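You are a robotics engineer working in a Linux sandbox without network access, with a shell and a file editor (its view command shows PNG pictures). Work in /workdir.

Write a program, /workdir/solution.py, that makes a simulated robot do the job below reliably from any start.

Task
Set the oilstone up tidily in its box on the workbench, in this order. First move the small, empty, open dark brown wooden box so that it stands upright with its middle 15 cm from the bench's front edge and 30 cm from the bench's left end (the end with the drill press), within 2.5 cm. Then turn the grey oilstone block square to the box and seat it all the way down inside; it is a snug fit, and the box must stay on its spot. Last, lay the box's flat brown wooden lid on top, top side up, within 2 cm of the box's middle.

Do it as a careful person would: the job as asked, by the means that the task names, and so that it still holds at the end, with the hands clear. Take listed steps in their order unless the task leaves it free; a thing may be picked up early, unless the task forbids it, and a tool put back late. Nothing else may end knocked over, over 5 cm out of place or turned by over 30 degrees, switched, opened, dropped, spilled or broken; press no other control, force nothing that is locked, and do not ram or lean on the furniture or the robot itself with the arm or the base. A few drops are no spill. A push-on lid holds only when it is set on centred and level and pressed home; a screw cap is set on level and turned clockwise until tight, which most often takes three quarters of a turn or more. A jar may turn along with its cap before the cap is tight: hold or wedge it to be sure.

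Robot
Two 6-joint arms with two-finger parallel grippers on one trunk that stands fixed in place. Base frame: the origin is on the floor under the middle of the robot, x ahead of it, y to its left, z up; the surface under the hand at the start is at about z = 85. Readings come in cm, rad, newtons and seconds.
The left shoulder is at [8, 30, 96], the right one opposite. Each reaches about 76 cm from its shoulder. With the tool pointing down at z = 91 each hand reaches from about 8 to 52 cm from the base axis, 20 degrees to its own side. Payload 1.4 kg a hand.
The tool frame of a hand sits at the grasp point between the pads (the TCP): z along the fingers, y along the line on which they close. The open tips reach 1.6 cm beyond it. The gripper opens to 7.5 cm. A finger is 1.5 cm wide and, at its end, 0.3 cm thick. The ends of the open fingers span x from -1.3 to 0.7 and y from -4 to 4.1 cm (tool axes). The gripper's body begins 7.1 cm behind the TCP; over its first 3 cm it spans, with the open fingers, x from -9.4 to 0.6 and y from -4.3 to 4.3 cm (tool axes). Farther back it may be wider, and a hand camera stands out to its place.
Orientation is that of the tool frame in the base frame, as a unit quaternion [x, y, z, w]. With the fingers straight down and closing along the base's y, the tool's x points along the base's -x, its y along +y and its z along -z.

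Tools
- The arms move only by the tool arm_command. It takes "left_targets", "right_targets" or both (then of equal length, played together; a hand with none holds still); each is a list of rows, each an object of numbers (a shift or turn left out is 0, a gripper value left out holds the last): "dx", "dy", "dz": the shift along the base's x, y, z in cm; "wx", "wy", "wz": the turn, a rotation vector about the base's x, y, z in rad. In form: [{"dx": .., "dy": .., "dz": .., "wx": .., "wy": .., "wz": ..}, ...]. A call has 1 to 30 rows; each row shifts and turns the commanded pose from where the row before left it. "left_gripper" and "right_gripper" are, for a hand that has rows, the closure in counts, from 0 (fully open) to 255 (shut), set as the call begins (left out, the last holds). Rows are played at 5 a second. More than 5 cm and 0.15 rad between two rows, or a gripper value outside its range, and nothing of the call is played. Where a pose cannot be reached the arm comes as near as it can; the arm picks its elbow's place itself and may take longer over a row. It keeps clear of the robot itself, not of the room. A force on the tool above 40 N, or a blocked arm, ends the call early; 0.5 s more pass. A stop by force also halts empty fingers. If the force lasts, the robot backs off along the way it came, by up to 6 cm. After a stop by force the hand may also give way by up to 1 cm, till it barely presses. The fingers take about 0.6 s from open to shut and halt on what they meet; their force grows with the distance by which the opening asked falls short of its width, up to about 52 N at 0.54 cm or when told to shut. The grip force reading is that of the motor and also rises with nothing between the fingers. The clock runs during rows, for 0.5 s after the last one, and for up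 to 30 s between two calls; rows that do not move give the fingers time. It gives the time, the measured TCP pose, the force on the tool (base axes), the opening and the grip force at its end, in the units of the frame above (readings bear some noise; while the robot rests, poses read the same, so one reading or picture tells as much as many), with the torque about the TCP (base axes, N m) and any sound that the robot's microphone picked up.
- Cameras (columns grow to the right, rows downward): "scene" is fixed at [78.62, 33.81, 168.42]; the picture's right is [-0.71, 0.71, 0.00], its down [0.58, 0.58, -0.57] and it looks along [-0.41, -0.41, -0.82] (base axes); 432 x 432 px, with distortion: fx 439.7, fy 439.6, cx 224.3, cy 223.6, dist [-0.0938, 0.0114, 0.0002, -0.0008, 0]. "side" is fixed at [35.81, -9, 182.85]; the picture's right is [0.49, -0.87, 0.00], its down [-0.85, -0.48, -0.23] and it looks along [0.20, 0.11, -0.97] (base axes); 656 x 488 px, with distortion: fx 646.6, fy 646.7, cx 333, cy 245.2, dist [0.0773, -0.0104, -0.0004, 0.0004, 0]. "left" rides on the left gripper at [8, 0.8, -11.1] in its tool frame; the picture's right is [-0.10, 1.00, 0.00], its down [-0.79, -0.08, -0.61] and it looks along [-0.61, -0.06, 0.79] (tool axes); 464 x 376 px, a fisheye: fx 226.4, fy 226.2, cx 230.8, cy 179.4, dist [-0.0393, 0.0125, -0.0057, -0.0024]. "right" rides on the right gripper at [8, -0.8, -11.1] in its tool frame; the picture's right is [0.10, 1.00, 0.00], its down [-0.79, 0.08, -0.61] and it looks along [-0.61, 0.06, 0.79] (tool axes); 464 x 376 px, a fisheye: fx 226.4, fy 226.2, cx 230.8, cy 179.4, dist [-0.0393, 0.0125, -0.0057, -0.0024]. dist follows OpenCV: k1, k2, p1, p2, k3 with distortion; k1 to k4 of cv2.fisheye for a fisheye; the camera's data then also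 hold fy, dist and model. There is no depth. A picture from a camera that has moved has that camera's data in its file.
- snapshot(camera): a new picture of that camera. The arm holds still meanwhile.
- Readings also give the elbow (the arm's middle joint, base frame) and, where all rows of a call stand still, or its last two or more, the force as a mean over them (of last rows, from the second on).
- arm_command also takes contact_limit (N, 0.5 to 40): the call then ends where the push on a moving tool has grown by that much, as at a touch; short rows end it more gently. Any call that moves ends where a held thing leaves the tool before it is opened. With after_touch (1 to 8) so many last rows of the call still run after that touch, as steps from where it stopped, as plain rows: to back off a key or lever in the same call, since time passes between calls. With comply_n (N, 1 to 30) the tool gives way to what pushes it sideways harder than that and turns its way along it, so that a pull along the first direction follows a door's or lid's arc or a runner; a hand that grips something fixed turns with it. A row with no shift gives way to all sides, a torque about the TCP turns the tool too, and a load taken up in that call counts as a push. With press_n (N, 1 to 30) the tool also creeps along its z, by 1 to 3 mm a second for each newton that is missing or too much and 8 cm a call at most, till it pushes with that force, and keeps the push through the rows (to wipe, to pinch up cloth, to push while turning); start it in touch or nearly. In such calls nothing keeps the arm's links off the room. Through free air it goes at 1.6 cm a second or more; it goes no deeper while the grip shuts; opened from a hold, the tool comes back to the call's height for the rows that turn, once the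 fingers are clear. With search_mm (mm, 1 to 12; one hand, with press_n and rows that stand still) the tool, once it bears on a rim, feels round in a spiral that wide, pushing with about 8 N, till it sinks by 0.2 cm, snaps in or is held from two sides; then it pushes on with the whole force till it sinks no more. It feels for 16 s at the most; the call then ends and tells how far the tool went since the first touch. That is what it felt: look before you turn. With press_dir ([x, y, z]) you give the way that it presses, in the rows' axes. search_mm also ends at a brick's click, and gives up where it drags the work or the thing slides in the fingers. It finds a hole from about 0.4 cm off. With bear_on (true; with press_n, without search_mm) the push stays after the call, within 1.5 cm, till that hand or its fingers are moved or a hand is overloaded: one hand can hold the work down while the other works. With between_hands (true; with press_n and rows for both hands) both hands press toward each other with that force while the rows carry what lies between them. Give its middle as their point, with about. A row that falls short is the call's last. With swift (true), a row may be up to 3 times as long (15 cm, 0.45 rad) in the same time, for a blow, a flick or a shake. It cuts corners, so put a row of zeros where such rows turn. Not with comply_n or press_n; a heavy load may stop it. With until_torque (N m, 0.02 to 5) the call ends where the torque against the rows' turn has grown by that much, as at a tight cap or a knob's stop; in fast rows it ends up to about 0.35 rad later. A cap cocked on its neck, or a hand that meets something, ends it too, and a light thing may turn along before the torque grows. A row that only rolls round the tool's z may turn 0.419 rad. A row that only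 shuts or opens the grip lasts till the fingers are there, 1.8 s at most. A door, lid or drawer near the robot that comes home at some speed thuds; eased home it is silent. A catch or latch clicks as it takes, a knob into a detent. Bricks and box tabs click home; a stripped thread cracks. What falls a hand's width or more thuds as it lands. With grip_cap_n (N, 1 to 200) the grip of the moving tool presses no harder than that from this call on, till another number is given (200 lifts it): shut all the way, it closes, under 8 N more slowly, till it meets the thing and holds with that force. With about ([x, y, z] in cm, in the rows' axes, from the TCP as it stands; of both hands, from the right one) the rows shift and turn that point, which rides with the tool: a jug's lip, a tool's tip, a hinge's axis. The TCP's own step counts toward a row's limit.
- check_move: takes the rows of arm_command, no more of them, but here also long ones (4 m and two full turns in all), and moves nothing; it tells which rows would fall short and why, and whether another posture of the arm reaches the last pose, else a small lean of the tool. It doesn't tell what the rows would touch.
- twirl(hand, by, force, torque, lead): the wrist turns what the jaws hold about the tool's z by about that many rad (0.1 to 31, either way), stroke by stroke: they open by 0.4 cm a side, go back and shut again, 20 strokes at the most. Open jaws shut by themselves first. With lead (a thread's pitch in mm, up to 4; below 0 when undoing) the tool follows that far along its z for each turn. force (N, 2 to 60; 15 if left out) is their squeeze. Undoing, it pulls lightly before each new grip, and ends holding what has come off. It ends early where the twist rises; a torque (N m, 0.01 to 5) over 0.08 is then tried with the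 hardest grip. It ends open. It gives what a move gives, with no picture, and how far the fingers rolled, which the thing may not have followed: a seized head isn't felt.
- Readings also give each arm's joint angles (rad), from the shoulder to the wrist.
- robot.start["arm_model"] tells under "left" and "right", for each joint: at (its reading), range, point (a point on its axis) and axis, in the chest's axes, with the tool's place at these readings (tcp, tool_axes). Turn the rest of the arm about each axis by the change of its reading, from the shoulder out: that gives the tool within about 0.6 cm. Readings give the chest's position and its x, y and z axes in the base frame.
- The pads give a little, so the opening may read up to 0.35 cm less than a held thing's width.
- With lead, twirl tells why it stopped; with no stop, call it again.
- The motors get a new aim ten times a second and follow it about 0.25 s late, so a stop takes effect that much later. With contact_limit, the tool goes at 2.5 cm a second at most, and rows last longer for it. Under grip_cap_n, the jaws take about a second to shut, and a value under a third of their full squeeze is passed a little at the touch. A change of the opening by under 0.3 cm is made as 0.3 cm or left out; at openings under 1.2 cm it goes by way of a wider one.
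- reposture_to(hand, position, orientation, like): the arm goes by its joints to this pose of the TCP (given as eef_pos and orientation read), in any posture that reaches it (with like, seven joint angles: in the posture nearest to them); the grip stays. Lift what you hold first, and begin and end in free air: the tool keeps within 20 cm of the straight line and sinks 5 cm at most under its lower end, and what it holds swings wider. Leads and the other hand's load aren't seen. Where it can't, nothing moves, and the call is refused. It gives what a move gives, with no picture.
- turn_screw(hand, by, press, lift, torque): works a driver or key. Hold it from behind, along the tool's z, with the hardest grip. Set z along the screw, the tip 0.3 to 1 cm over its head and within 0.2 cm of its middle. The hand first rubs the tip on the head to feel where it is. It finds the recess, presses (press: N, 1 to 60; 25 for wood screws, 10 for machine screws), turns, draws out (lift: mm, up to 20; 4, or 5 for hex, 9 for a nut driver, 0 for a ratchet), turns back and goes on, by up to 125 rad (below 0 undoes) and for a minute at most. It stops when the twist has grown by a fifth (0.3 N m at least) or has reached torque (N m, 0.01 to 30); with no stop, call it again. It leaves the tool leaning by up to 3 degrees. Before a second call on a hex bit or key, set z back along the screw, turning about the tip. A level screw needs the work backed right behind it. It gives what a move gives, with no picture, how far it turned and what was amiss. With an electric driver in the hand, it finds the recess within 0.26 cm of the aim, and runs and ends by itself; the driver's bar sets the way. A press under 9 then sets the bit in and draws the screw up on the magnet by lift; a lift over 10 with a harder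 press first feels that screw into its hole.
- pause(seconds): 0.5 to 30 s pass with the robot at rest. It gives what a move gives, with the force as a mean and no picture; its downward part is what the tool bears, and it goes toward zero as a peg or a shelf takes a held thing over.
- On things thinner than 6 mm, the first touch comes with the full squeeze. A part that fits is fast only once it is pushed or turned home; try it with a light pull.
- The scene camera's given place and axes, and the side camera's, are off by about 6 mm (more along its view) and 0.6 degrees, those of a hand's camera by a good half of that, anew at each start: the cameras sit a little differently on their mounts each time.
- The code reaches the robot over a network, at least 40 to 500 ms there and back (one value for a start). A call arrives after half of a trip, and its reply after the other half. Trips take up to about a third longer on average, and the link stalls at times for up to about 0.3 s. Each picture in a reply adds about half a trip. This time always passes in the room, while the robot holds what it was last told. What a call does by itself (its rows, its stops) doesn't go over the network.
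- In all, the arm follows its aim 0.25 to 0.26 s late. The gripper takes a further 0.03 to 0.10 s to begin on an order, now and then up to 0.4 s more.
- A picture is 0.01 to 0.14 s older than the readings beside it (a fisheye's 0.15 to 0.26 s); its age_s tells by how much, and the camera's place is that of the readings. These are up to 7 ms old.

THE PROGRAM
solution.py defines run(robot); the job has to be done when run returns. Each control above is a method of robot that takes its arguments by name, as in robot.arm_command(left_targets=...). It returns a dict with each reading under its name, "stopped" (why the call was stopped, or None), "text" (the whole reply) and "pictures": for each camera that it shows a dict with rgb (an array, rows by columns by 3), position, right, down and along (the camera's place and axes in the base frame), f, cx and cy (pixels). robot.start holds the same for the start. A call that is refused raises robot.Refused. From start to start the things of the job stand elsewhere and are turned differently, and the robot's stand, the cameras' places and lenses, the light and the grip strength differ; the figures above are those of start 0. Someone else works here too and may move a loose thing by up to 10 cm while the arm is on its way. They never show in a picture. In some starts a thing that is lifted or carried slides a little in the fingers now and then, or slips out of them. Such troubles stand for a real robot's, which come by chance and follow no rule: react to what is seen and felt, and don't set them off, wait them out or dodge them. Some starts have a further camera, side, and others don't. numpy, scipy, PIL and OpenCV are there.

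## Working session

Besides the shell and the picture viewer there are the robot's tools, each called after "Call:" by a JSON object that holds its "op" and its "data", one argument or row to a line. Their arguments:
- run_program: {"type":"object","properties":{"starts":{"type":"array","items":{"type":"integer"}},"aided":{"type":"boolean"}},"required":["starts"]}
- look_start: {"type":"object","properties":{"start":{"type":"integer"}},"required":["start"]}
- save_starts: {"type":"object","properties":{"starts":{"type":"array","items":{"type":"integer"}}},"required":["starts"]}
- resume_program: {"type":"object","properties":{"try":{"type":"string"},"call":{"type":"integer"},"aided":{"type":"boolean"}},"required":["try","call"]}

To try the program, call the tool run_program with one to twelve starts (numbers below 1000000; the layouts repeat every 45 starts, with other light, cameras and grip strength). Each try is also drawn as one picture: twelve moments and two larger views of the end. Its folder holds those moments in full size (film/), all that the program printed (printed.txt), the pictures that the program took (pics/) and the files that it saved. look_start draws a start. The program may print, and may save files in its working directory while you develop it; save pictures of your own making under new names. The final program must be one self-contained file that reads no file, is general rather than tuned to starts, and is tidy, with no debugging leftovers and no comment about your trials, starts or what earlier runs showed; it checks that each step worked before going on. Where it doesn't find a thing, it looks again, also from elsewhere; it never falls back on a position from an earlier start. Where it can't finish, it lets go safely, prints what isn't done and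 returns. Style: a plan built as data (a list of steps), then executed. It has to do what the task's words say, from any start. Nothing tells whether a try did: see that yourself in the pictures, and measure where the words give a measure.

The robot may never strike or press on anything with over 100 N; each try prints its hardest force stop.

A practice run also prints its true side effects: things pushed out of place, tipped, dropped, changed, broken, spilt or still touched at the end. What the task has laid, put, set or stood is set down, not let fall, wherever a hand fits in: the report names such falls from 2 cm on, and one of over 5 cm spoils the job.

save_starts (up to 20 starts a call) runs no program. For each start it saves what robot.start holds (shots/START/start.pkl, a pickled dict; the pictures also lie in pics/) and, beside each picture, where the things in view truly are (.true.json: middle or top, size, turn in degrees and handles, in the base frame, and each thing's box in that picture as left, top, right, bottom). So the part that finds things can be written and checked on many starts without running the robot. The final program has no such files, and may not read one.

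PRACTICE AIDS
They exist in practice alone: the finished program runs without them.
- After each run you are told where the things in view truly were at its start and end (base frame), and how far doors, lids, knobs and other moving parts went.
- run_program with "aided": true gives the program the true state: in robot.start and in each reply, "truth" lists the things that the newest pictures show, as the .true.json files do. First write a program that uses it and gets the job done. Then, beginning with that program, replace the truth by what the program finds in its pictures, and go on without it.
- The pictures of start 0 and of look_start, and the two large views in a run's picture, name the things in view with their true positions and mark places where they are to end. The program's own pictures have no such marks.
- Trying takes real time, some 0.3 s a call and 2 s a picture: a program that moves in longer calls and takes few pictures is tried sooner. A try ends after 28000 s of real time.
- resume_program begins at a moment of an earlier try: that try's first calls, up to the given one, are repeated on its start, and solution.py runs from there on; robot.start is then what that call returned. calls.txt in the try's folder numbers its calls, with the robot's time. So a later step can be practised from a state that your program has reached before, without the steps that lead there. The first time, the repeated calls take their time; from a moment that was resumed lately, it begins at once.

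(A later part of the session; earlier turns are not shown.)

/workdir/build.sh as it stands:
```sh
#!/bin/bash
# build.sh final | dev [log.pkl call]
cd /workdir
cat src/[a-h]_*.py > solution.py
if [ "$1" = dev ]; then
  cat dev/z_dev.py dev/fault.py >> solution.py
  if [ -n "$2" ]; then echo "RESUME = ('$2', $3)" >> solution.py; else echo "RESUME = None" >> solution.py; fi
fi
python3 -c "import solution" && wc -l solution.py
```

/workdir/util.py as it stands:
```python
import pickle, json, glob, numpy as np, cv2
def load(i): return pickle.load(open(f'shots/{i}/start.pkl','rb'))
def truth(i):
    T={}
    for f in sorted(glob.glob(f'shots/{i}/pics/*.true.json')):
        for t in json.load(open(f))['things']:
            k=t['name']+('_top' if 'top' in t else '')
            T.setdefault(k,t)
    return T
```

```bash
cd /workdir && cat src/g_bench.py src/h_job.py
```

```text
# ---------------------------------------------------------------- what is where

Report = namedtuple("Report", "camera weight parts front corner")
Sighting = namedtuple("Sighting", "report score xy yaw")
LOOSE = {"box": ("stone", "lid"), "filled": ("lid",), "closed": ()}
WITH = {"stone": "filled", "lid": "closed"}
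SEAT = {"stone": WALL, "lid": RIM}


class Bench:
    """The bench's front left corner, and the parts as last seen: the box (empty, filled or closed) and loose ones."""

    def __init__(self):
        self.box_kind, self.next_kind, self.parts = "box", None, {}
        self.corner = self.inward = None
        self.biases, self.not_seen = {}, []

    @property
    def box(self):
        return self.parts[self.box_kind]

    @property
    def kinds(self):
        return (self.box_kind, *LOOSE[self.box_kind])

    @property
    def spot(self):
        return self.point(FROM_FRONT, FROM_LEFT)

    def point(self, from_front, from_left):
        return self.corner + from_front * self.inward + from_left * self.inward[::-1] * (1, -1)

    def others(self, *kinds):
        return [(kind, pose) for kind, pose in self.parts.items() if kind not in kinds]

    def becomes(self, box_kind):
        box, self.box_kind, self.next_kind = self.box, box_kind, None
        self.parts = {kind: pose for kind, pose in self.parts.items() if kind in LOOSE[box_kind]} | {box_kind: box}

    def report(self, camera, view):
        """What one picture shows. A hand's camera counts for little, as its pose is known less well."""
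        overhead = Overhead(view)
        weight, spread = (0.1, spread_of(2, 1.5, 3 * DEG, 10 * DEG)) if camera in HANDS else (
            1.0, spread_of(2, 0.15, 0.5 * DEG, 10 * DEG))
        front = overhead.front_edge() if self.corner is None else None
        corner = None if front is None else overhead.corner(*front)
        kinds = self.kinds + ((self.next_kind,) if self.next_kind else ())
        parts = [(kind, fit.pose, fit.score * self._trust(kind, fit.pose))
                 for kind, fit in overhead.candidates(kinds, spread)]
        return Report(camera, weight, parts, front, corner)

    def _trust(self, kind, pose):
        """Less for each time that a hand has looked for that kind of part there in vain."""
        return 0.8 ** sum(kind == sought and distance(pose.xy, xy) < 2.5 for sought, xy in self.not_seen)

    def update(self, reports, witnesses):
        """Merge the reports and tell what is missing. The corner is found once so many witnesses agree on it."""
        if support(best_supported(reports, self.next_kind)) > support(best_supported(reports, self.box_kind)):
            self.becomes(self.next_kind)
        found = {}
        for kind in self.kinds:
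            sightings = best_supported(reports, kind, [pose.xy for pose in found.values()])
            if sightings:
                found[kind] = self._merge(kind, sightings)
        self.parts.update(found)
        if self.corner is None:
            self._settle_corner(reports, witnesses)
        missing = [kind for kind in self.kinds if kind not in found] + ["bench's corner"] * (self.corner is None)
        self.next_kind = self.next_kind if missing else None
        return missing

    def _mean(self, places):
        """The mean of places, each paired with its report, less what each camera is known to be off by."""
        return np.average([xy - self.biases.get(report.camera, 0) for report, xy in places], 0,
                          [report.weight for report, _ in places])

    def _merge(self, kind, sightings):
        fixed = {seen.report.camera: seen.xy for seen in sightings if seen.report.camera not in HANDS}
        if kind == self.box_kind and len(fixed) > 1:
            self.biases = {camera: xy - np.mean(list(fixed.values()), 0) for camera, xy in fixed.items()}
        xy, known = self._mean([(seen.report, seen.xy) for seen in sightings]), self.parts.get(kind)
        yaw = max(sightings, key=lambda seen: seen.report.weight * seen.score).yaw
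        if known and distance(known.xy, xy) < 3.5 and abs(wrap(yaw - known.yaw, np.pi / 2)) < 10 * DEG:
            yaw = known.yaw + wrap(yaw - known.yaw, np.pi / 2)
        return Pose.flat(*xy, yaw)

    def _settle_corner(self, reports, witnesses):
        corners = [(report, report.corner) for report in reports if report.corner is not None]
        groups = [[(report, xy) for report, xy in corners if distance(xy, centre) < 4] for _, centre in corners]
        agreed = max(groups, key=len, default=[])
        if len(agreed) >= witnesses:
            fronts = [report for report in reports if report.front is not None]
            fronts = [report for report in fronts if abs((report.front[0] - agreed[0][1]) @ report.front[1]) < 4]
            inward = sum(report.weight * report.front[1] for report in fronts)
            self.inward, corner = inward / np.linalg.norm(inward), self._mean(agreed)
            front = self._mean([(report, report.front[0]) for report in fronts])
            self.corner = corner + self.inward * ((front - corner) @ self.inward)


def support(sightings):
    return sum(seen.report.weight * seen.score for seen in sightings)


def best_supported(reports, kind, taken=()):
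    """The sightings, one a report, of the place not yet taken where the reports most agree on that kind of part."""
    sightings = [Sighting(report, score, pose.xy, pose.yaw) for report in reports for seen, pose, score in report.parts
                 if seen == kind and all(distance(pose.xy, xy) > 4 for xy in taken)]
    sightings.sort(key=lambda seen: seen.score)
    groups = [{id(seen.report): seen for seen in sightings if distance(seen.xy, centre.xy) < 3.5}.values()
              for centre in sightings]
    return list(max(groups, key=support, default=[]))


def looks_like(overhead, kind, pose):
    """Whether a top at this pose has the stone's grey or the lid's brown, as the case may be."""
    return (overhead.top_tints(kind, pose)[2] < -0.125) == (kind == "stone")


def sits_right(kind, pose, box):
    inside = box.inverse() @ pose
    aside, height = np.linalg.norm(inside.xy), inside.p[2] - SEAT[kind]
    if kind == "stone":
        return aside < 0.5 and abs(height) < 0.35 and inside.lean < 7 * DEG
    return aside < 1.3 and abs(height - 0.2) < 0.7 and inside.lean < 10 * DEG


def is_seated(view, kind, box):
    """Whether a hand's camera sees the stone or the lid in its seat, with the box seen at this pose."""
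    view = view.covered(covers_of("box", box))
    seat = box @ Pose(SEAT[kind] * UP)
    fit = search(view, WIRES[kind], [(seat, spread_of(0.1 if kind == "stone" else 0.5, 0.3, 2 * DEG, 3 * DEG))], 0.6)
    return fit.score > 0.5 and sits_right(kind, fit.pose, box) and looks_like(Overhead(view), kind, fit.pose)


def can_rest(kind, pose, box):
    """Whether a part at this pose touches the bench or the box without sinking into either."""
    edges, box_edges = (at.apply(WIRES[name].points.reshape(-1, 3)) for name, at in ((kind, pose), ("box", box)))
    gap = min(edges[:, 2].min() - BENCH_Z, room_around(box_edges, [(kind, pose)]).min())
    return -0.45 < gap < 0.7


def part_near(views, kind, box):
    """The pose of the stone or the lid, lying anyhow in, on or next to the box, that all views agree on, or None."""
    wire, views = WIRES[kind], [view.covered(covers_of("box", box)) for view in views]
    leans = [np.zeros(3)] + [lean * DEG * rotation(way * np.pi / 4 * UP)[0] for lean in (14, 28) for way in range(8)]
    turns = [box.spun(yaw * DEG).R @ rotation(lean) for yaw in range(0, 180, 15) for lean in leans]
    rim, underside, found = box.p + RIM * UP, Pose(-SIZE[kind][2] / 2 * UP), []
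    for view, far in product(views, np.arange(-4.5, 4.6, 1.5)):
        middle = rim + far * (rim - view.pose.p) / distance(rim, view.pose.p)
        guesses = [(Pose(middle, turn) @ underside, spread_of(1, 1, 8 * DEG, 8 * DEG)) for turn in turns]
        for fit in best_fits(view, wire, guesses, 5.5, keep=5):
            if fit.score > 0.45:
                scores = []
                for other in views * 2:
                    fit = refine(other, wire, fit.pose, fit.spread + spread_of(0.15, 0.15, 1.5 * DEG, 1.5 * DEG))
                    scores.append(fit.score)
                found += [(np.mean(scores[len(views):]), fit.pose)] * bool(can_rest(kind, fit.pose, box))
    overhead = Overhead(views[0])
    found = [(score, pose) for score, pose in found if score > 0.55 and looks_like(overhead, kind, pose)]
    return max(found, key=lambda item: item[0], default=(0, None))[1]


# ---------------------------------------------------------------- the job

Check = namedtuple("Check", "kind arm")
EASY = 9.0
LOOKOUTS = [(0, Pose((42, 36, BENCH_Z + 14), tool_axes(0, 0))),
            (0, Pose((40, 20, BENCH_Z + 18), tool_axes(0, 25 * DEG))),
            (1, Pose((40, -22, BENCH_Z + 18), tool_axes(0, 25 * DEG))),
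            (1, Pose((40, -8, BENCH_Z + 16), tool_axes(30 * DEG, 25 * DEG)))]


class Job:
    def __init__(self, robot):
        self.robot, self.bench = robot, Bench()
        self.arms = [Arm(robot, hand) for hand in HANDS]
        self.cameras = [name for name in ("scene", "side") if name in robot.start["pictures"]]
        self.check, self.refuge, self.placings = None, None, 0

    # looking

    def survey(self):
        """Find everything with the fixed cameras, and look from the hands for what they miss."""
        for arm in self.arms:
            arm.park()
        reports = [self.bench.report(name, View(self.robot.snapshot(camera=name)["pictures"][name]))
                   for name in self.cameras]
        for index, lookout in LOOKOUTS:
            if not self.bench.update(reports, witnesses=2):
                return
            arm = self.arms[index]
            self.approach(arm, lookout)
            reports.append(self.bench.report(arm.hand, arm.look()))
        missing = self.bench.update(reports, witnesses=1)
        if missing:
            raise Setback("not found: " + ", ".join(missing))

    def find(self, arm, kind):
        bench = self.bench
        view = arm.look().covered(covers_of(bench.box_kind, bench.box) if kind != bench.box_kind else [])
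        pose = arm.sight(view, kind, bench.parts[kind])
        if pose is None:
            bench.not_seen.append((kind, bench.parts[kind].xy))
            arm.mishaps.append(arm.pose)
            raise Setback(f"the {kind} is not where it was")
        bench.parts[kind] = pose

    def check_box(self):
        """See where the stone or the lid has ended up after it was near the box. If it lies askew, take it away."""
        (kind, arm), bench, views = self.check, self.bench, []
        heading = np.arctan2(*(bench.box.xy - arm.base[:2])[::-1])
        for turn in (0, 30 * DEG, -30 * DEG):
            above = Pose(bench.box.p + 10 * UP, tool_axes(heading + turn, 35 * DEG))
            self.approach(arm, arm.within_reach(short_of(above, 2, 0), 2.5))
            view = arm.look()
            box = arm.locate(view, WITH[kind], bench.box)
            if box and is_seated(view, kind, box):
                self.check = None
                bench.becomes(WITH[kind])
                return
            views += [view] if arm.sight(view, "walls", bench.box) else []
        pose = part_near(views, kind, bench.box) if len(views) > 1 else None
        if pose and not sits_right(kind, pose, bench.box) and (pose.p[2] > BENCH_Z + 0.7 or pose.lean > 12 * DEG):
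            bench.parts[kind] = pose
            self.transfer(kind, self.put_aside(kind, lambda place: 0))
        else:
            bench.next_kind = WITH[kind]
        self.check = None

    # handling

    def approach(self, arm, tool):
        for other in self.arms:
            if other is not arm:
                other.park()
        if distance(arm.pose.xy, tool.xy) > 4:
            arm.rise(10)
        arm.go(tool, stride=2.8, within=1.0)

    def pick(self, kind, move):
        arm, grip, parts = move.arm, move.grip, self.bench.parts
        self.approach(arm, short_of(parts[kind] @ grip, *HOVER))
        self.find(arm, kind)
        for back, up, within in ((2, 4, 0.6), (1, 2.2, 0.4)):
            arm.go(short_of(parts[kind] @ grip, back, up), within=within)
            self.find(arm, kind)
        arm.go(parts[kind] @ grip, stride=0.6, within=0.22)
        arm.shut()
        short, long, _ = SIZE[kind]
        if not short - 0.5 < arm.opening < long + 0.3:
            raise Setback(f"the fingers have missed the {kind}")
        askew = parts[kind].p[2] > BENCH_Z
        if (arm.opening < short + 0.1) != (abs(grip.R[0, 1]) > 0.5):
            parts[kind] = parts[kind].spun(np.pi / 2)
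            if not askew:
                raise Setback(f"the {kind} lies the other way round")
        arm.hold(kind, parts[kind])
        self.refuge = move.target if askew else parts[kind]
        arm.go(short_of(arm.pose, 0.5, 2.5), within=0.7)
        arm.look()

    def carry(self, arm, target):
        """Take the held part over to a pose, no higher than the parts on the way call for."""
        kind, start, grip = arm.held.kind, arm.load, arm.held.pose.inverse()
        others, legs = self.bench.others(kind), int(np.ceil(distance(start.p, target.p) / 8))
        line = [start.toward(target, share) for share in np.linspace(0, 1, 4 * legs + 1)]
        for height in np.arange(2.4, 4.5, 0.4):
            path = [at.raised(BENCH_Z + height - at.p[2]) for at in line]
            if all(min(room_for_part(kind, at, others), room_for_hand(at @ grip, others)) > 1.0 for at in path):
                break
        if path[0].p[2] > start.p[2] + 0.5:
            arm.bring(path[0], within=0.5)
        for pose in path[4:-1:4] + [target]:
            arm.bring(pose, stride=1.6)

    def set_down(self, arm, place):
        kind = arm.held.kind
        self.carry(arm, short_of_by(arm, place, 1.0, 2.4))
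        arm.look()
        arm.bring(short_of_by(arm, place, 0.3, 1.0), within=0.3)
        arm.lower_onto()
        self.bench.parts[kind] = Pose.flat(*arm.load.xy, arm.load.yaw)
        self.withdraw(arm)

    def withdraw(self, arm):
        arm.relax()
        arm.open()
        arm.go(short_of(arm.pose, 0.5, 3), within=1.0)
        arm.go(short_of(arm.pose, 2.5, 3.5), stride=2.0)

    def transfer(self, kind, move):
        if move.arm is None:
            raise Setback(f"the {kind} is out of reach")
        self.pick(kind, move)
        self.set_down(move.arm, move.target)

    def put_aside(self, kind, onward):
        """The best move of a part to a free place. The function onward tells how awkward it is to go on from there."""
        bench, others = self.bench, self.bench.others(kind)
        keep_free = others + [("box", Pose.flat(*bench.spot, 0))] * (kind != bench.box_kind)
        places = [Pose.flat(*bench.point(depth, along), 0) for depth in (6.5, 13) for along in np.arange(12, 62, 6)]
        places = [place for place in places if room_for_part(kind, place, keep_free) > 3]
        places.sort(key=lambda place: distance(place.xy, bench.spot) + distance(place.xy, bench.parts[kind].xy)
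                    + 1.5 * (place.xy @ bench.inward) + 0.5 * abs(place.p[1]))
        poses = [place.spun(yaw) for place in places[:5] for yaw in np.arange(0, 180, 22.5) * DEG]
        costs = [onward(pose) for pose in poses]
        targets = [(cost, way) for cost, pose in zip(costs, poses) for way in both_ways(pose)]
        return best_move(self.arms, kind, bench.parts[kind], others, targets, others)

    def fetch(self, kind):
        """Bring the stone or the lid next to the box, where it does not hide it, and find the box. Gives the arm.

        If one hand cannot both take the part and fit it, the part is only moved to a handier place.
        """
        bench, others = self.bench, self.bench.others(kind, self.bench.box_kind)
        move = way_into(self.arms, kind, bench.parts[kind], bench.box, others)
        if move.cost > EASY:
            relay = self.put_aside(kind, lambda pose: way_into(self.arms, kind, pose, bench.box, others).cost)
            if relay.cost + 3 < move.cost or move.arm is None:
                return self.transfer(kind, relay)
        self.pick(kind, move)
        arm, grip = move.arm, move.arm.held.pose.inverse()
        box = min(both_ways(bench.box), key=lambda way: abs(wrap(way.yaw - move.target.yaw)))
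        bench.parts[bench.box_kind] = box
        self.check, ahead = Check(kind, arm), forward_of(box @ grip)
        stops = [box.moved(3.4 * UP + side * np.cross(UP, ahead) - back * ahead)
                 for side, back in product((7.5, -7.5), (0, 1.5, 3))]
        self.carry(arm, min(stops, key=lambda stop: min(effort(arm, stop @ grip, others), 20)
                            + 0.5 * distance(stop.p, arm.load.p) + 2 * distance(stop.p, box.p)))
        self.find(arm, bench.box_kind)
        if arm.load.p[2] < BENCH_Z + 3.8:
            arm.go(arm.pose.raised(BENCH_Z + 4.1 - arm.load.p[2]), within=0.4)
        return arm

    def put_back(self, arm):
        arm.relax()
        if arm.load.p[2] < BENCH_Z + 3.5 and distance(arm.load.xy, self.refuge.xy) > 2:
            arm.go(arm.pose.raised(BENCH_Z + 3.7 - arm.load.p[2]), within=0.5)
        self.set_down(arm, self.refuge)

    def let_go(self):
        """After a setback, put back what a hand still holds, or else set it down on the spot, and open the hand."""
        for arm in self.arms:
            for action in (self.put_back, Arm.lower_onto):
                with suppress(Setback):
                    if arm.held:
                        action(arm)
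            if arm.opening < OPENING - 0.3:
                self.withdraw(arm)

    def give_up(self):
        for action in [self.let_go] + [arm.park for arm in self.arms]:
            with suppress(Setback, self.robot.Refused):
                action()

    # the steps

    def box_is_placed(self):
        tolerance = {"box": 1.0 + 0.2 * min(self.placings, 4), "filled": 1.8, "closed": 2.1}[self.bench.box_kind]
        return distance(self.bench.box.xy, self.bench.spot) < tolerance

    def place_box(self):
        """Put the box on its spot, turned so that the stone and the lid will be easy to fit."""
        bench, kind = self.bench, self.bench.box_kind
        others, targets = bench.others(kind), []
        for yaw in np.arange(0, 180, 10) * DEG:
            box = Pose.flat(*bench.spot, yaw)
            if room_for_part(kind, box, others) > 1.0:
                later = [way_into(self.arms, part, pose, box, []).cost for part, pose in others]
                targets += [(np.minimum(later, EASY + 3).sum(), way) for way in both_ways(box)]
        if not targets:
            nearest = min(others, key=lambda other: distance(other[1].xy, bench.spot))[0]
            return self.transfer(nearest, self.put_aside(nearest, lambda pose: 0))
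        least = min(cost for cost, _ in targets)
        targets = [(cost - least, way) for cost, way in targets]
        move = best_move(self.arms, kind, bench.box, others, targets, others)
        if move.cost > EASY:
            relay = self.put_aside(kind, lambda pose: best_move(self.arms, kind, pose, others, targets, others).cost)
            if relay.cost + 3 < move.cost:
                return self.transfer(kind, relay)
        self.transfer(kind, move)
        self.placings += 1

    def stone_is_seated(self):
        return self.bench.box_kind != "box"

    def seat_stone(self):
        """Dip one corner of the stone into the box and push it into the box's corner, which squares the two."""
        arm, bench = self.fetch("stone"), self.bench
        if not arm:
            return
        corner = far_corner(arm.base, bench.box)
        for gap, height, within in ((1.6, 1.2, 0.5), (0.8, 0.5, 0.25)):
            arm.bring(stone_at_corner(bench.box, corner, gap, height), within=within)
            self.find(arm, "box")
        arm.bring(stone_at_corner(bench.box, corner, 0.6, -0.4), stride=0.4, within=0.2)
        for gap, height, lean in ((-0.3, -0.5, ENTRY_LEAN), (-0.35, -1.2, 7 * DEG), (-0.3, -1.1, 0)):
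            arm.bring(stone_at_corner(bench.box, corner, gap, height, lean), stride=0.35)
        if arm.load.p[2] > BENCH_Z + RIM - 0.6:
            raise Setback("the stone has caught on the rim")
        arm.bring(short_of_by(arm, Pose.flat(*bench.spot, bench.box.yaw), 0.3, RIM - 1.1), stride=0.4)
        arm.lower_onto(BENCH_Z + RIM - TIP_HEIGHT["stone"])
        bench.parts["box"] = Pose.flat(*arm.load.xy, arm.load.yaw)
        self.withdraw(arm)

    def lid_is_on(self):
        return self.bench.box_kind == "closed"

    def lay_lid(self):
        arm, bench = self.fetch("lid"), self.bench
        if not arm:
            return
        arm.bring(short_of_by(arm, bench.box, 0.6, 4.2), within=0.4)
        self.find(arm, "filled")
        arm.bring(short_of_by(arm, bench.box, 0.1, 3.4), stride=0.4, within=0.25)
        arm.lower_onto(BENCH_Z + RIM)
        self.withdraw(arm)


def short_of_by(arm, place, back, up):
    """A pose for the held part that is so far above a place and short of it, as the hand faces."""
    return place.moved(up * UP - back * forward_of(place @ arm.held.pose.inverse()))


Step = namedtuple("Step", "name is_done do")
PLAN = [
    Step("put the box on its spot", Job.box_is_placed, Job.place_box),
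    Step("seat the stone in the box", Job.stone_is_seated, Job.seat_stone),
    Step("lay the lid on top", Job.lid_is_on, Job.lay_lid),
]
ROUNDS = 16


def run(robot):
    """Each round looks at the bench afresh and carries out the first step of the plan that is not seen to be done."""
    job, undone = Job(robot), PLAN
    for rounds_left in reversed(range(ROUNDS)):
        try:
            job.let_go()
            if job.check:
                job.check_box()
            job.survey()
            undone = [step for step in PLAN if not step.is_done(job)]
            if not undone:
                print("The oilstone is set up in its box.")
                return
            if rounds_left:
                undone[0].do(job)
        except (Setback, robot.Refused) as trouble:
            print("Setback:", trouble)
    job.give_up()
    print("Not done:", "; ".join(step.name for step in undone))
```

```bash
cd /workdir && ./build.sh dev && cat dev/z_dev.py && cat dev/fault.py && cat mock.py && OMP_NUM_THREADS=1 timeout 550 python3 mock.py 0 plain 2>&1 | tail -20
```

```text
1454 solution.py


# ================= DEV ONLY
import pickle, time, os, traceback
np.set_printoptions(precision=2, suppress=True, linewidth=200)
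LOG, NOTE, EV = [], [], []
TN = {'box': 'oilstone box', 'filled': 'oilstone box', 'closed': 'oilstone box', 'stone': 'oilstone', 'lid': 'oilstone box lid'}
TRUTH = {}
def note(*a):
    NOTE.append(f'[{len(LOG) - 1}] ' + ' '.join(str(x) for x in a))
def tr_str():
    return ' '.join(f"{k}:{TRUTH[TN[k]]['centre']},{TRUTH[TN[k]]['yaw']:.0f},t{TRUTH[TN[k]].get('tilt')}" for k in ('box', 'stone', 'lid') if TN[k] in TRUTH)
def ps(p):
    return f'{p.p} y{p.yaw / DEG:.1f} l{p.lean / DEG:.1f}'
class Proxy:
    def __init__(s, robot, old=None, upto=0):
        s.r, s.old, s.upto = robot, old, upto
        s.start = old[0][2] if old else robot.start
        s.Refused = robot.Refused
        LOG.append(('start', {}, s.start)); s._t(s.start)
    def _t(s, r):
        for t in r.get('truth') or []:
            if 'centre' in t: TRUTH[t['name']] = t
    def __getattr__(s, name):
        def call(**k):
            if s.old and len(LOG) <= s.upto:
                n, kk, r = s.old[len(LOG)]
                assert n == name, (len(LOG), n, name)
            else:
                r = getattr(s.r, name)(**k)
            LOG.append((name, k, r)); s._t(r); s.t0 = time.process_time()
            if name == 'arm_command':
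                h = 'left' if 'left_targets' in k else 'right'
                rows = k[h + '_targets']; tot = np.array([sum(x.get(c, 0) for x in rows[2 if len(rows) > 3 else 0:]) for c in ('dx', 'dy', 'dz', 'wx', 'wy', 'wz')])
                note('  cmd', h[0], tot[:3], (tot[3:] / DEG).round(1), k.get(h + '_gripper', ''), '->', r[h + '_eef_pos'], 'F', r[h + '_contact_force'], 'op', r[h + '_opening'], r['stopped'] or '', 't', r['clock'])
            elif name == 'snapshot':
                note('  snap', k['camera'], tr_str() if r.get('truth') else '')
            return r
        return call
def hook(owner, name, after=None, before=None):
    f = owner[name] if isinstance(owner, dict) else getattr(owner, name)
    def g(*a, **k):
        if before: before(*a, **k)
        r = f(*a, **k)
        if after: after(r, *a, **k)
        return r
    if isinstance(owner, dict): owner[name] = g
    else: setattr(owner, name, g)
LAST = {}
def _a_search(r, view, wire, *a, **k):
    LAST['fit'] = r; LAST['wire'] = wire
hook(globals(), 'search', _a_search); hook(globals(), 'refine', _a_search)
def _b_sight(arm, view, *a, **k): LAST['vp'] = view.pose; LAST['cov'] = list(view.covers)
def _a_sight(r, arm, view, kind, believed, *a, **k):
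    f = LAST['fit']
    note('SIGHT', arm.hand, kind, f'sc {f.score:.2f} d', f.pose.p - believed.p, 'rot', (rotvec(f.pose.R @ believed.R.T) / DEG).round(1), 'off', arm.offset, 'slant', (rotvec(arm.slant) / DEG).round(1))
    EV.append((len(LOG) - 1, kind, (LAST['vp'].p, LAST['vp'].R), (f.pose.p, f.pose.R), f.score, [((p.p, p.R), tuple(s)) for p, s in LAST['cov']]))
hook(Arm, 'sight', _a_sight, _b_sight)
NEAR = []
def _b_near(views, kind, box): NEAR.append((len(LOG) - 1, kind, [((v.pose.p, v.pose.R), [((p.p, p.R), tuple(s)) for p, s in v.covers], v.rgb.sum()) for v in views], (box.p, box.R))); LAST['t'] = time.process_time()
def _a_near(r, views, kind, box):
    note('NEAR', kind, 'None' if r is None else f'{ps(r)} mid {r.apply([0, 0, SIZE[kind][2] / 2])} ok {sits_right(kind, r, box)}', f"cpu {time.process_time() - LAST['t']:.1f}")
hook(globals(), 'part_near', _a_near, _b_near)
def _b_seated(view, kind, box): LAST['boxsc'] = LAST['fit'].score
def _a_seated(r, view, kind, box):
    f = LAST['fit']; note('SEATED', kind, r, f"whole {LAST['boxsc']:.2f} part {f.score:.2f}", ps(box.inverse() @ f.pose), 'tint', Overhead(view).top_tints(kind, f.pose))
    EV.append((len(LOG) - 1, kind, (view.pose.p, view.pose.R), (f.pose.p, f.pose.R), f.score, [((p.p, p.R), tuple(s)) for p, s in view.covers + covers_of('box', box)]))
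hook(globals(), 'is_seated', _a_seated, _b_seated)
def _a_report(r, bench, camera, view):
    note('REPORT', camera, 'front', None if r.front is None else np.ravel(r.front), 'corner', r.corner, *[f'{k} {p.xy.round(1)} {p.yaw / DEG:.0f} {sc:.2f};' for k, p, sc in r.parts])
hook(Bench, 'report', _a_report)
def _b_lower(arm, level=BENCH_Z): note('LOWER gap', round(arm.load.p[2] - level, 2)); LAST['z'] = arm.pose.p.copy()
def _a_lower(r, arm, *a): note('LOWERED', arm.pose.p - LAST['z'], 'load', ps(arm.load))
hook(Arm, 'lower_onto', _a_lower, _b_lower)
def _b_load(arm, view): LAST['held'] = arm.held.pose
def _a_load(r, arm, view):
    f = LAST['fit']; o = LAST['held']
    note('LOAD', arm.held.kind, f'sc {f.score:.2f} d', arm.held.pose.p - o.p, 'rot', (rotvec(arm.held.pose.R @ o.R.T) / DEG).round(1), 'at', ps(arm.load))
    EV.append((len(LOG) - 1, arm.held.kind, (view.pose.p, view.pose.R), (f.pose.p, f.pose.R), f.score, [((p.p, p.R), tuple(s)) for p, s in view.covers]))
hook(Arm, '_follow_load', _a_load, _b_load)
def _b_pick(job, kind, move):
    tool = job.bench.parts[kind] @ move.grip
    note('PICK', kind, move.arm.hand, f'cost {move.cost:.1f} tilt {180 - tool.lean / DEG:.0f} twist {move.arm.twist(tool) / DEG:.0f} slack {move.arm.slack(tool):.1f} -> twist {move.arm.twist(move.target @ move.grip) / DEG:.0f} slack {move.arm.slack(move.target @ move.grip):.1f}', ps(move.target))
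hook(Job, 'pick', None, _b_pick)
def _a_survey(r, job, *a, **k):
    note('SURVEY spot', job.bench.spot, *[f'{k}: {ps(p)}' for k, p in job.bench.parts.items()])
hook(Job, 'survey', _a_survey)
def _a_go(r, arm, target, *a, **k):
    if k.get('within'): note('   miss', target.p - arm.pose.p, (rotvec(target.R @ arm.pose.R.T) / DEG).round(1))
hook(Arm, 'go', _a_go)
def _sb_init(s, *a):
    Exception.__init__(s, *a); note('SETBACK', *a)
Setback.__init__ = _sb_init
_run = run
def run(robot):
    old = pickle.load(open(RESUME[0], 'rb'))['log'] if RESUME else None
    try:
        _run(Proxy(robot, old, RESUME[1] if RESUME else 0))
    except Exception:
        note(traceback.format_exc()); print(traceback.format_exc()[-400:])
    finally:
        pickle.dump({'log': LOG, 'ev': EV, 'near': NEAR}, open('log.pkl', 'wb'))
        open('notes.txt', 'w').write('\n'.join(NOTE) + '\n')
        print('calls', len(LOG))

# crude stand-in for the simulator: ideal arms, flat-shaded pictures; only for smoke tests of the program's flow
import sys,os,copy,importlib.util,numpy as np,cv2
from util import *
from kin import Kin,IDX,Rot
spec=importlib.util.spec_from_file_location('solution','/workdir/solution.py'); S=importlib.util.module_from_spec(spec); spec.loader.exec_module(S)
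Pose=S.Pose; DEG=S.DEG
COL={'box':(70,52,44),'stone':(125,120,105),'lid':(105,85,72),'finger':(35,35,35)}
class Mock:
    class Refused(Exception): pass
    def __init__(s,i,opt):
        s.opt=opt; st=load(i); T=truth(i); s.s0=st; t=T['workbench left end_top']['top']; s.corner=(t[0]-13,t[1]+22)
        s.P={k:Pose.flat(*T[n]['centre'][:2],T[n]['yaw']*DEG) for k,n in (('box','oilstone box'),('stone','oilstone'),('lid','oilstone box lid'))}
        s.k={h:Kin(st['arm_model'][h],np.array(st['chest position'])) for h in S.HANDS}; s.q={h:s.k[h].at.copy() for h in S.HANDS}
        s.tool={h:Pose(st[h+'_eef_pos'],Rot.from_quat(st[h+'_orientation']).as_matrix()) for h in S.HANDS}; s.aim=dict(s.tool)
        s.mount={h:s.tool[h].inverse()@S.View(st['pictures'][h]).pose for h in S.HANDS}; s.op={h:7.5 for h in S.HANDS}; s.held={}; s.n=0; s.rays={}
        s.start=copy.copy(st); s.start['pictures']={c:s.pic(c) for c in st['pictures'] if c not in opt.get('no',())}
    def boxes(s):
        for k,p in s.P.items():
            for so in S.WIRES[k].solids: yield k,p,-so.offsets[3:],so.offsets[:3]
    def pic(s,c):
        pic=dict(s.s0['pictures'][c])
        if c in S.HANDS:
            p=s.tool[c]@s.mount[c]; pic.update(position=list(p.p),right=list(p.R[:,0]),down=list(p.R[:,1]),along=list(p.R[:,2]))
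        v=S.View(pic); H,W=v.rgb.shape[:2]
        if c not in s.rays:
            uv=np.stack(np.meshgrid(np.arange(W),np.arange(H)),-1).reshape(-1,1,2).astype(float); K=np.array([[v.focal[0],0,v.centre[0]],[0,v.focal[1],v.centre[1]],[0,0,1]])
            xy=(cv2.fisheye.undistortPoints(uv,K,v.dist) if v.fisheye else cv2.undistortPoints(uv,K,v.dist)).reshape(-1,2); s.rays[c]=np.c_[np.clip(xy,-50,50),np.ones(len(xy))]
        d=s.rays[c]@v.pose.R.T; o=v.pose.p; t=(85-o[2])/np.minimum(d[:,2],-1e-6); g=o+t[:,None]*d
        on=(g[:,0]>s.corner[0])&(g[:,1]<s.corner[1])&(g[:,0]<120); im=np.where(on[:,None],(190.,145,85),(80.,75,62)); t=np.where(on,t,1e9)
        if c in s.opt.get('blind',()): on[:]=False
        for k,p,lo,hi in s.boxes():
            if (c,k) in s.opt.get('hide',()): continue
            oo=(o-p.p)@p.R; dd=d@p.R+1e-12; a,b=(lo-oo)/dd,(hi-oo)/dd; tn=np.minimum(a,b); t0=tn.max(1); hit=(t0<np.maximum(a,b).min(1))&(t0>0)&(t0<t)
            im[hit]=np.array(COL[k])*np.array([.55,.7,1.])[tn[hit].argmax(1)][:,None]; t[hit]=t0[hit]
        pic['rgb']=np.clip(cv2.GaussianBlur(im.reshape(H,W,3),(0,0),.8)+np.random.randn(H,W,3)*1.5,0,255).astype(np.uint8)
        if c in s.opt.get('blind',()): pic['rgb'][:]=60
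        return pic
    def snapshot(s,camera): return {'pictures':{camera:s.pic(camera)},'stopped':None}
    def rest(s,k,p):
        b=s.P['box']; d=S.distance(p.xy,b.xy)
        if k=='stone' and d<0.9: return 85.5
        if k!='box' and d<3.2: return 87.7
        return 85.
    def drop(s,h):
        k,rel=s.held.pop(h); p=s.P[k]; z=s.rest(k,p)
        s.P[k]=s.P['box'].raised(.5) if z==85.5 else Pose.flat(*p.xy,p.yaw,z)
    def arm_command(s,**kw):
        h='left' if 'left_targets' in kw else 'right'; rows=kw[h+'_targets']; s.n+=1; stopped=None
        if not 1<=len(rows)<=30: raise s.Refused('rows')
        for r in rows:
            m=np.array([r[c] for c in('dx','dy','dz','wx','wy','wz')])
            if np.linalg.norm(m[:3])>5 or np.linalg.norm(m[3:])>.15: raise s.Refused('row too long')
        g=kw.get(h+'_gripper')
        if g==0:
            s.op[h]=7.5
            if h in s.held: s.drop(h)
        if g==255:
            s.op[h]=0
            for k,p in sorted(s.P.items(),key=lambda kp:-kp[1].p[2]):
                rel=s.tool[h].inverse()@p
                if np.linalg.norm(rel.apply((0,0,S.SIZE[k][2]/2)))<3.2 and not (k=='stone' and p.p[2]==85.5):
                    s.op[h]=S.SIZE[k][int(np.argmax(np.abs(rel.R[1])))]-.08; s.held[h]=(k,rel); break
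        for r in rows: s.aim[h]=s.aim[h].moved([r['dx'],r['dy'],r['dz']],[r['wx'],r['wy'],r['wz']])
        t=s.aim[h]; qa=s.k[h].ik(t.p,t.R,s.q[h],n=200)[0]; q=np.clip(s.q[h],qa-S.JOINT_PLAY,qa+S.JOINT_PLAY); t=Pose(*s.k[h].fk(q))
        if h in s.held:
            k,rel=s.held[h]; p=t@rel; z=s.rest(k,p); z=86.35 if z==85.5 else z
            if p.p[2]<z and s.P[k].p[2]>z-.3: t=t.raised(z-p.p[2]); q=s.k[h].ik(t.p,t.R,q,n=200)[0]
            old=s.P[k]; s.P[k]=t@rel
            if k=='box' and s.P['stone'].p[2]>85.4:
                for o in ('stone','lid'):
                    if S.distance(s.P[o].xy,old.xy)<2: s.P[o]=s.P[k]@old.inverse()@s.P[o]
        s.q[h],s.tool[h]=q,t
        f=s.opt.get('fault')
        if f and f(s,h): stopped='the held thing left the tool'; s.op[h]=0; s.aim[h]=t
        r={'stopped':stopped,'clock':s.n}
        for a in S.HANDS: r.update({a+'_eef_pos':list(s.tool[a].p.round(2)),a+'_orientation':Rot.from_matrix(s.tool[a].R).as_quat(),a+'_joint angles':np.insert(s.q[a],2,0),a+'_opening':s.op[a],a+'_contact_force':0})
        return r
def once(cond,act):
    done=[]
    def f(s,h):
        if not done and cond(s,h): done.append(1); return act(s,h)
    return f
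def near(k,d): return lambda s,h: h in s.held and s.held[h][0]==k and S.distance(s.P[k].xy,s.P['box'].xy)<d
def put(k,rel):
    def a(s,h): s.held.pop(h); s.P[k]=s.P['box']@rel; return True
    return a
def shift(k,v):
    def a(s,h):
        for o in s.P:
            if o!=k and S.distance(s.P[o].xy,s.P[k].xy)<1: s.P[o]=s.P[o].moved(v)
        s.P[k]=s.P[k].moved(v)
    return a
holding=lambda k: lambda s,h: h in s.held and s.held[h][0]==k
CASES={'plain':{},'noside':{'no':('side',)},'blind':{'blind':('side',),'hide':[('scene','lid')]},'gone':{'hide':[(c,'lid') for c in('scene','side','left','right')]},
 'perch':{'fault':once(near('stone',3),put('stone',Pose((.3,0,1.7),S.rotation((0,-24*DEG,0)))))},
 'perch2':{'fault':once(near('stone',3),put('stone',Pose((0,.3,1.7),S.rotation((24*DEG,0,0)))))},
 'beside':{'fault':once(near('stone',8),put('stone',Pose((6.5,1,0),S.rotation((0,0,.2)))))},
 'lidoff':{'fault':once(near('lid',3),put('lid',Pose((1.8,.5,3.1),S.rotation((0,0,.2)))))},
 'lidlean':{'fault':once(near('lid',3),put('lid',Pose((0,5.4,1.4),S.rotation((-27*DEG,0,0)))))},
 'boxmoved':{'fault':once(holding('stone'),shift('box',(-3,-6,0)))},'filledmoved':{'fault':once(holding('lid'),shift('box',(-3,5,0)))}}
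if __name__=='__main__':
    cv2.setNumThreads(1); i=int(sys.argv[1])
    for case in sys.argv[2:]:
        os.makedirs(f'/workdir/runs/mock_{case}',exist_ok=True); os.chdir('/workdir'); m=Mock(i,CASES[case]); os.chdir(f'/workdir/runs/mock_{case}')
        for l in ('LOG','NOTE','EV','NEAR'): getattr(S,l,[]).clear()
        print('==',case); S.run(m); print({k:(p.p-(m.corner[0]+15,m.corner[1]-30,85)).round(1).tolist() for k,p in m.P.items()})
== plain
The oilstone is set up in its box.
calls 99
{'box': [-0.2, -0.0, 0.0], 'stone': [-0.2, -0.0, 0.5], 'lid': [-0.2, -0.1, 2.7]}
```

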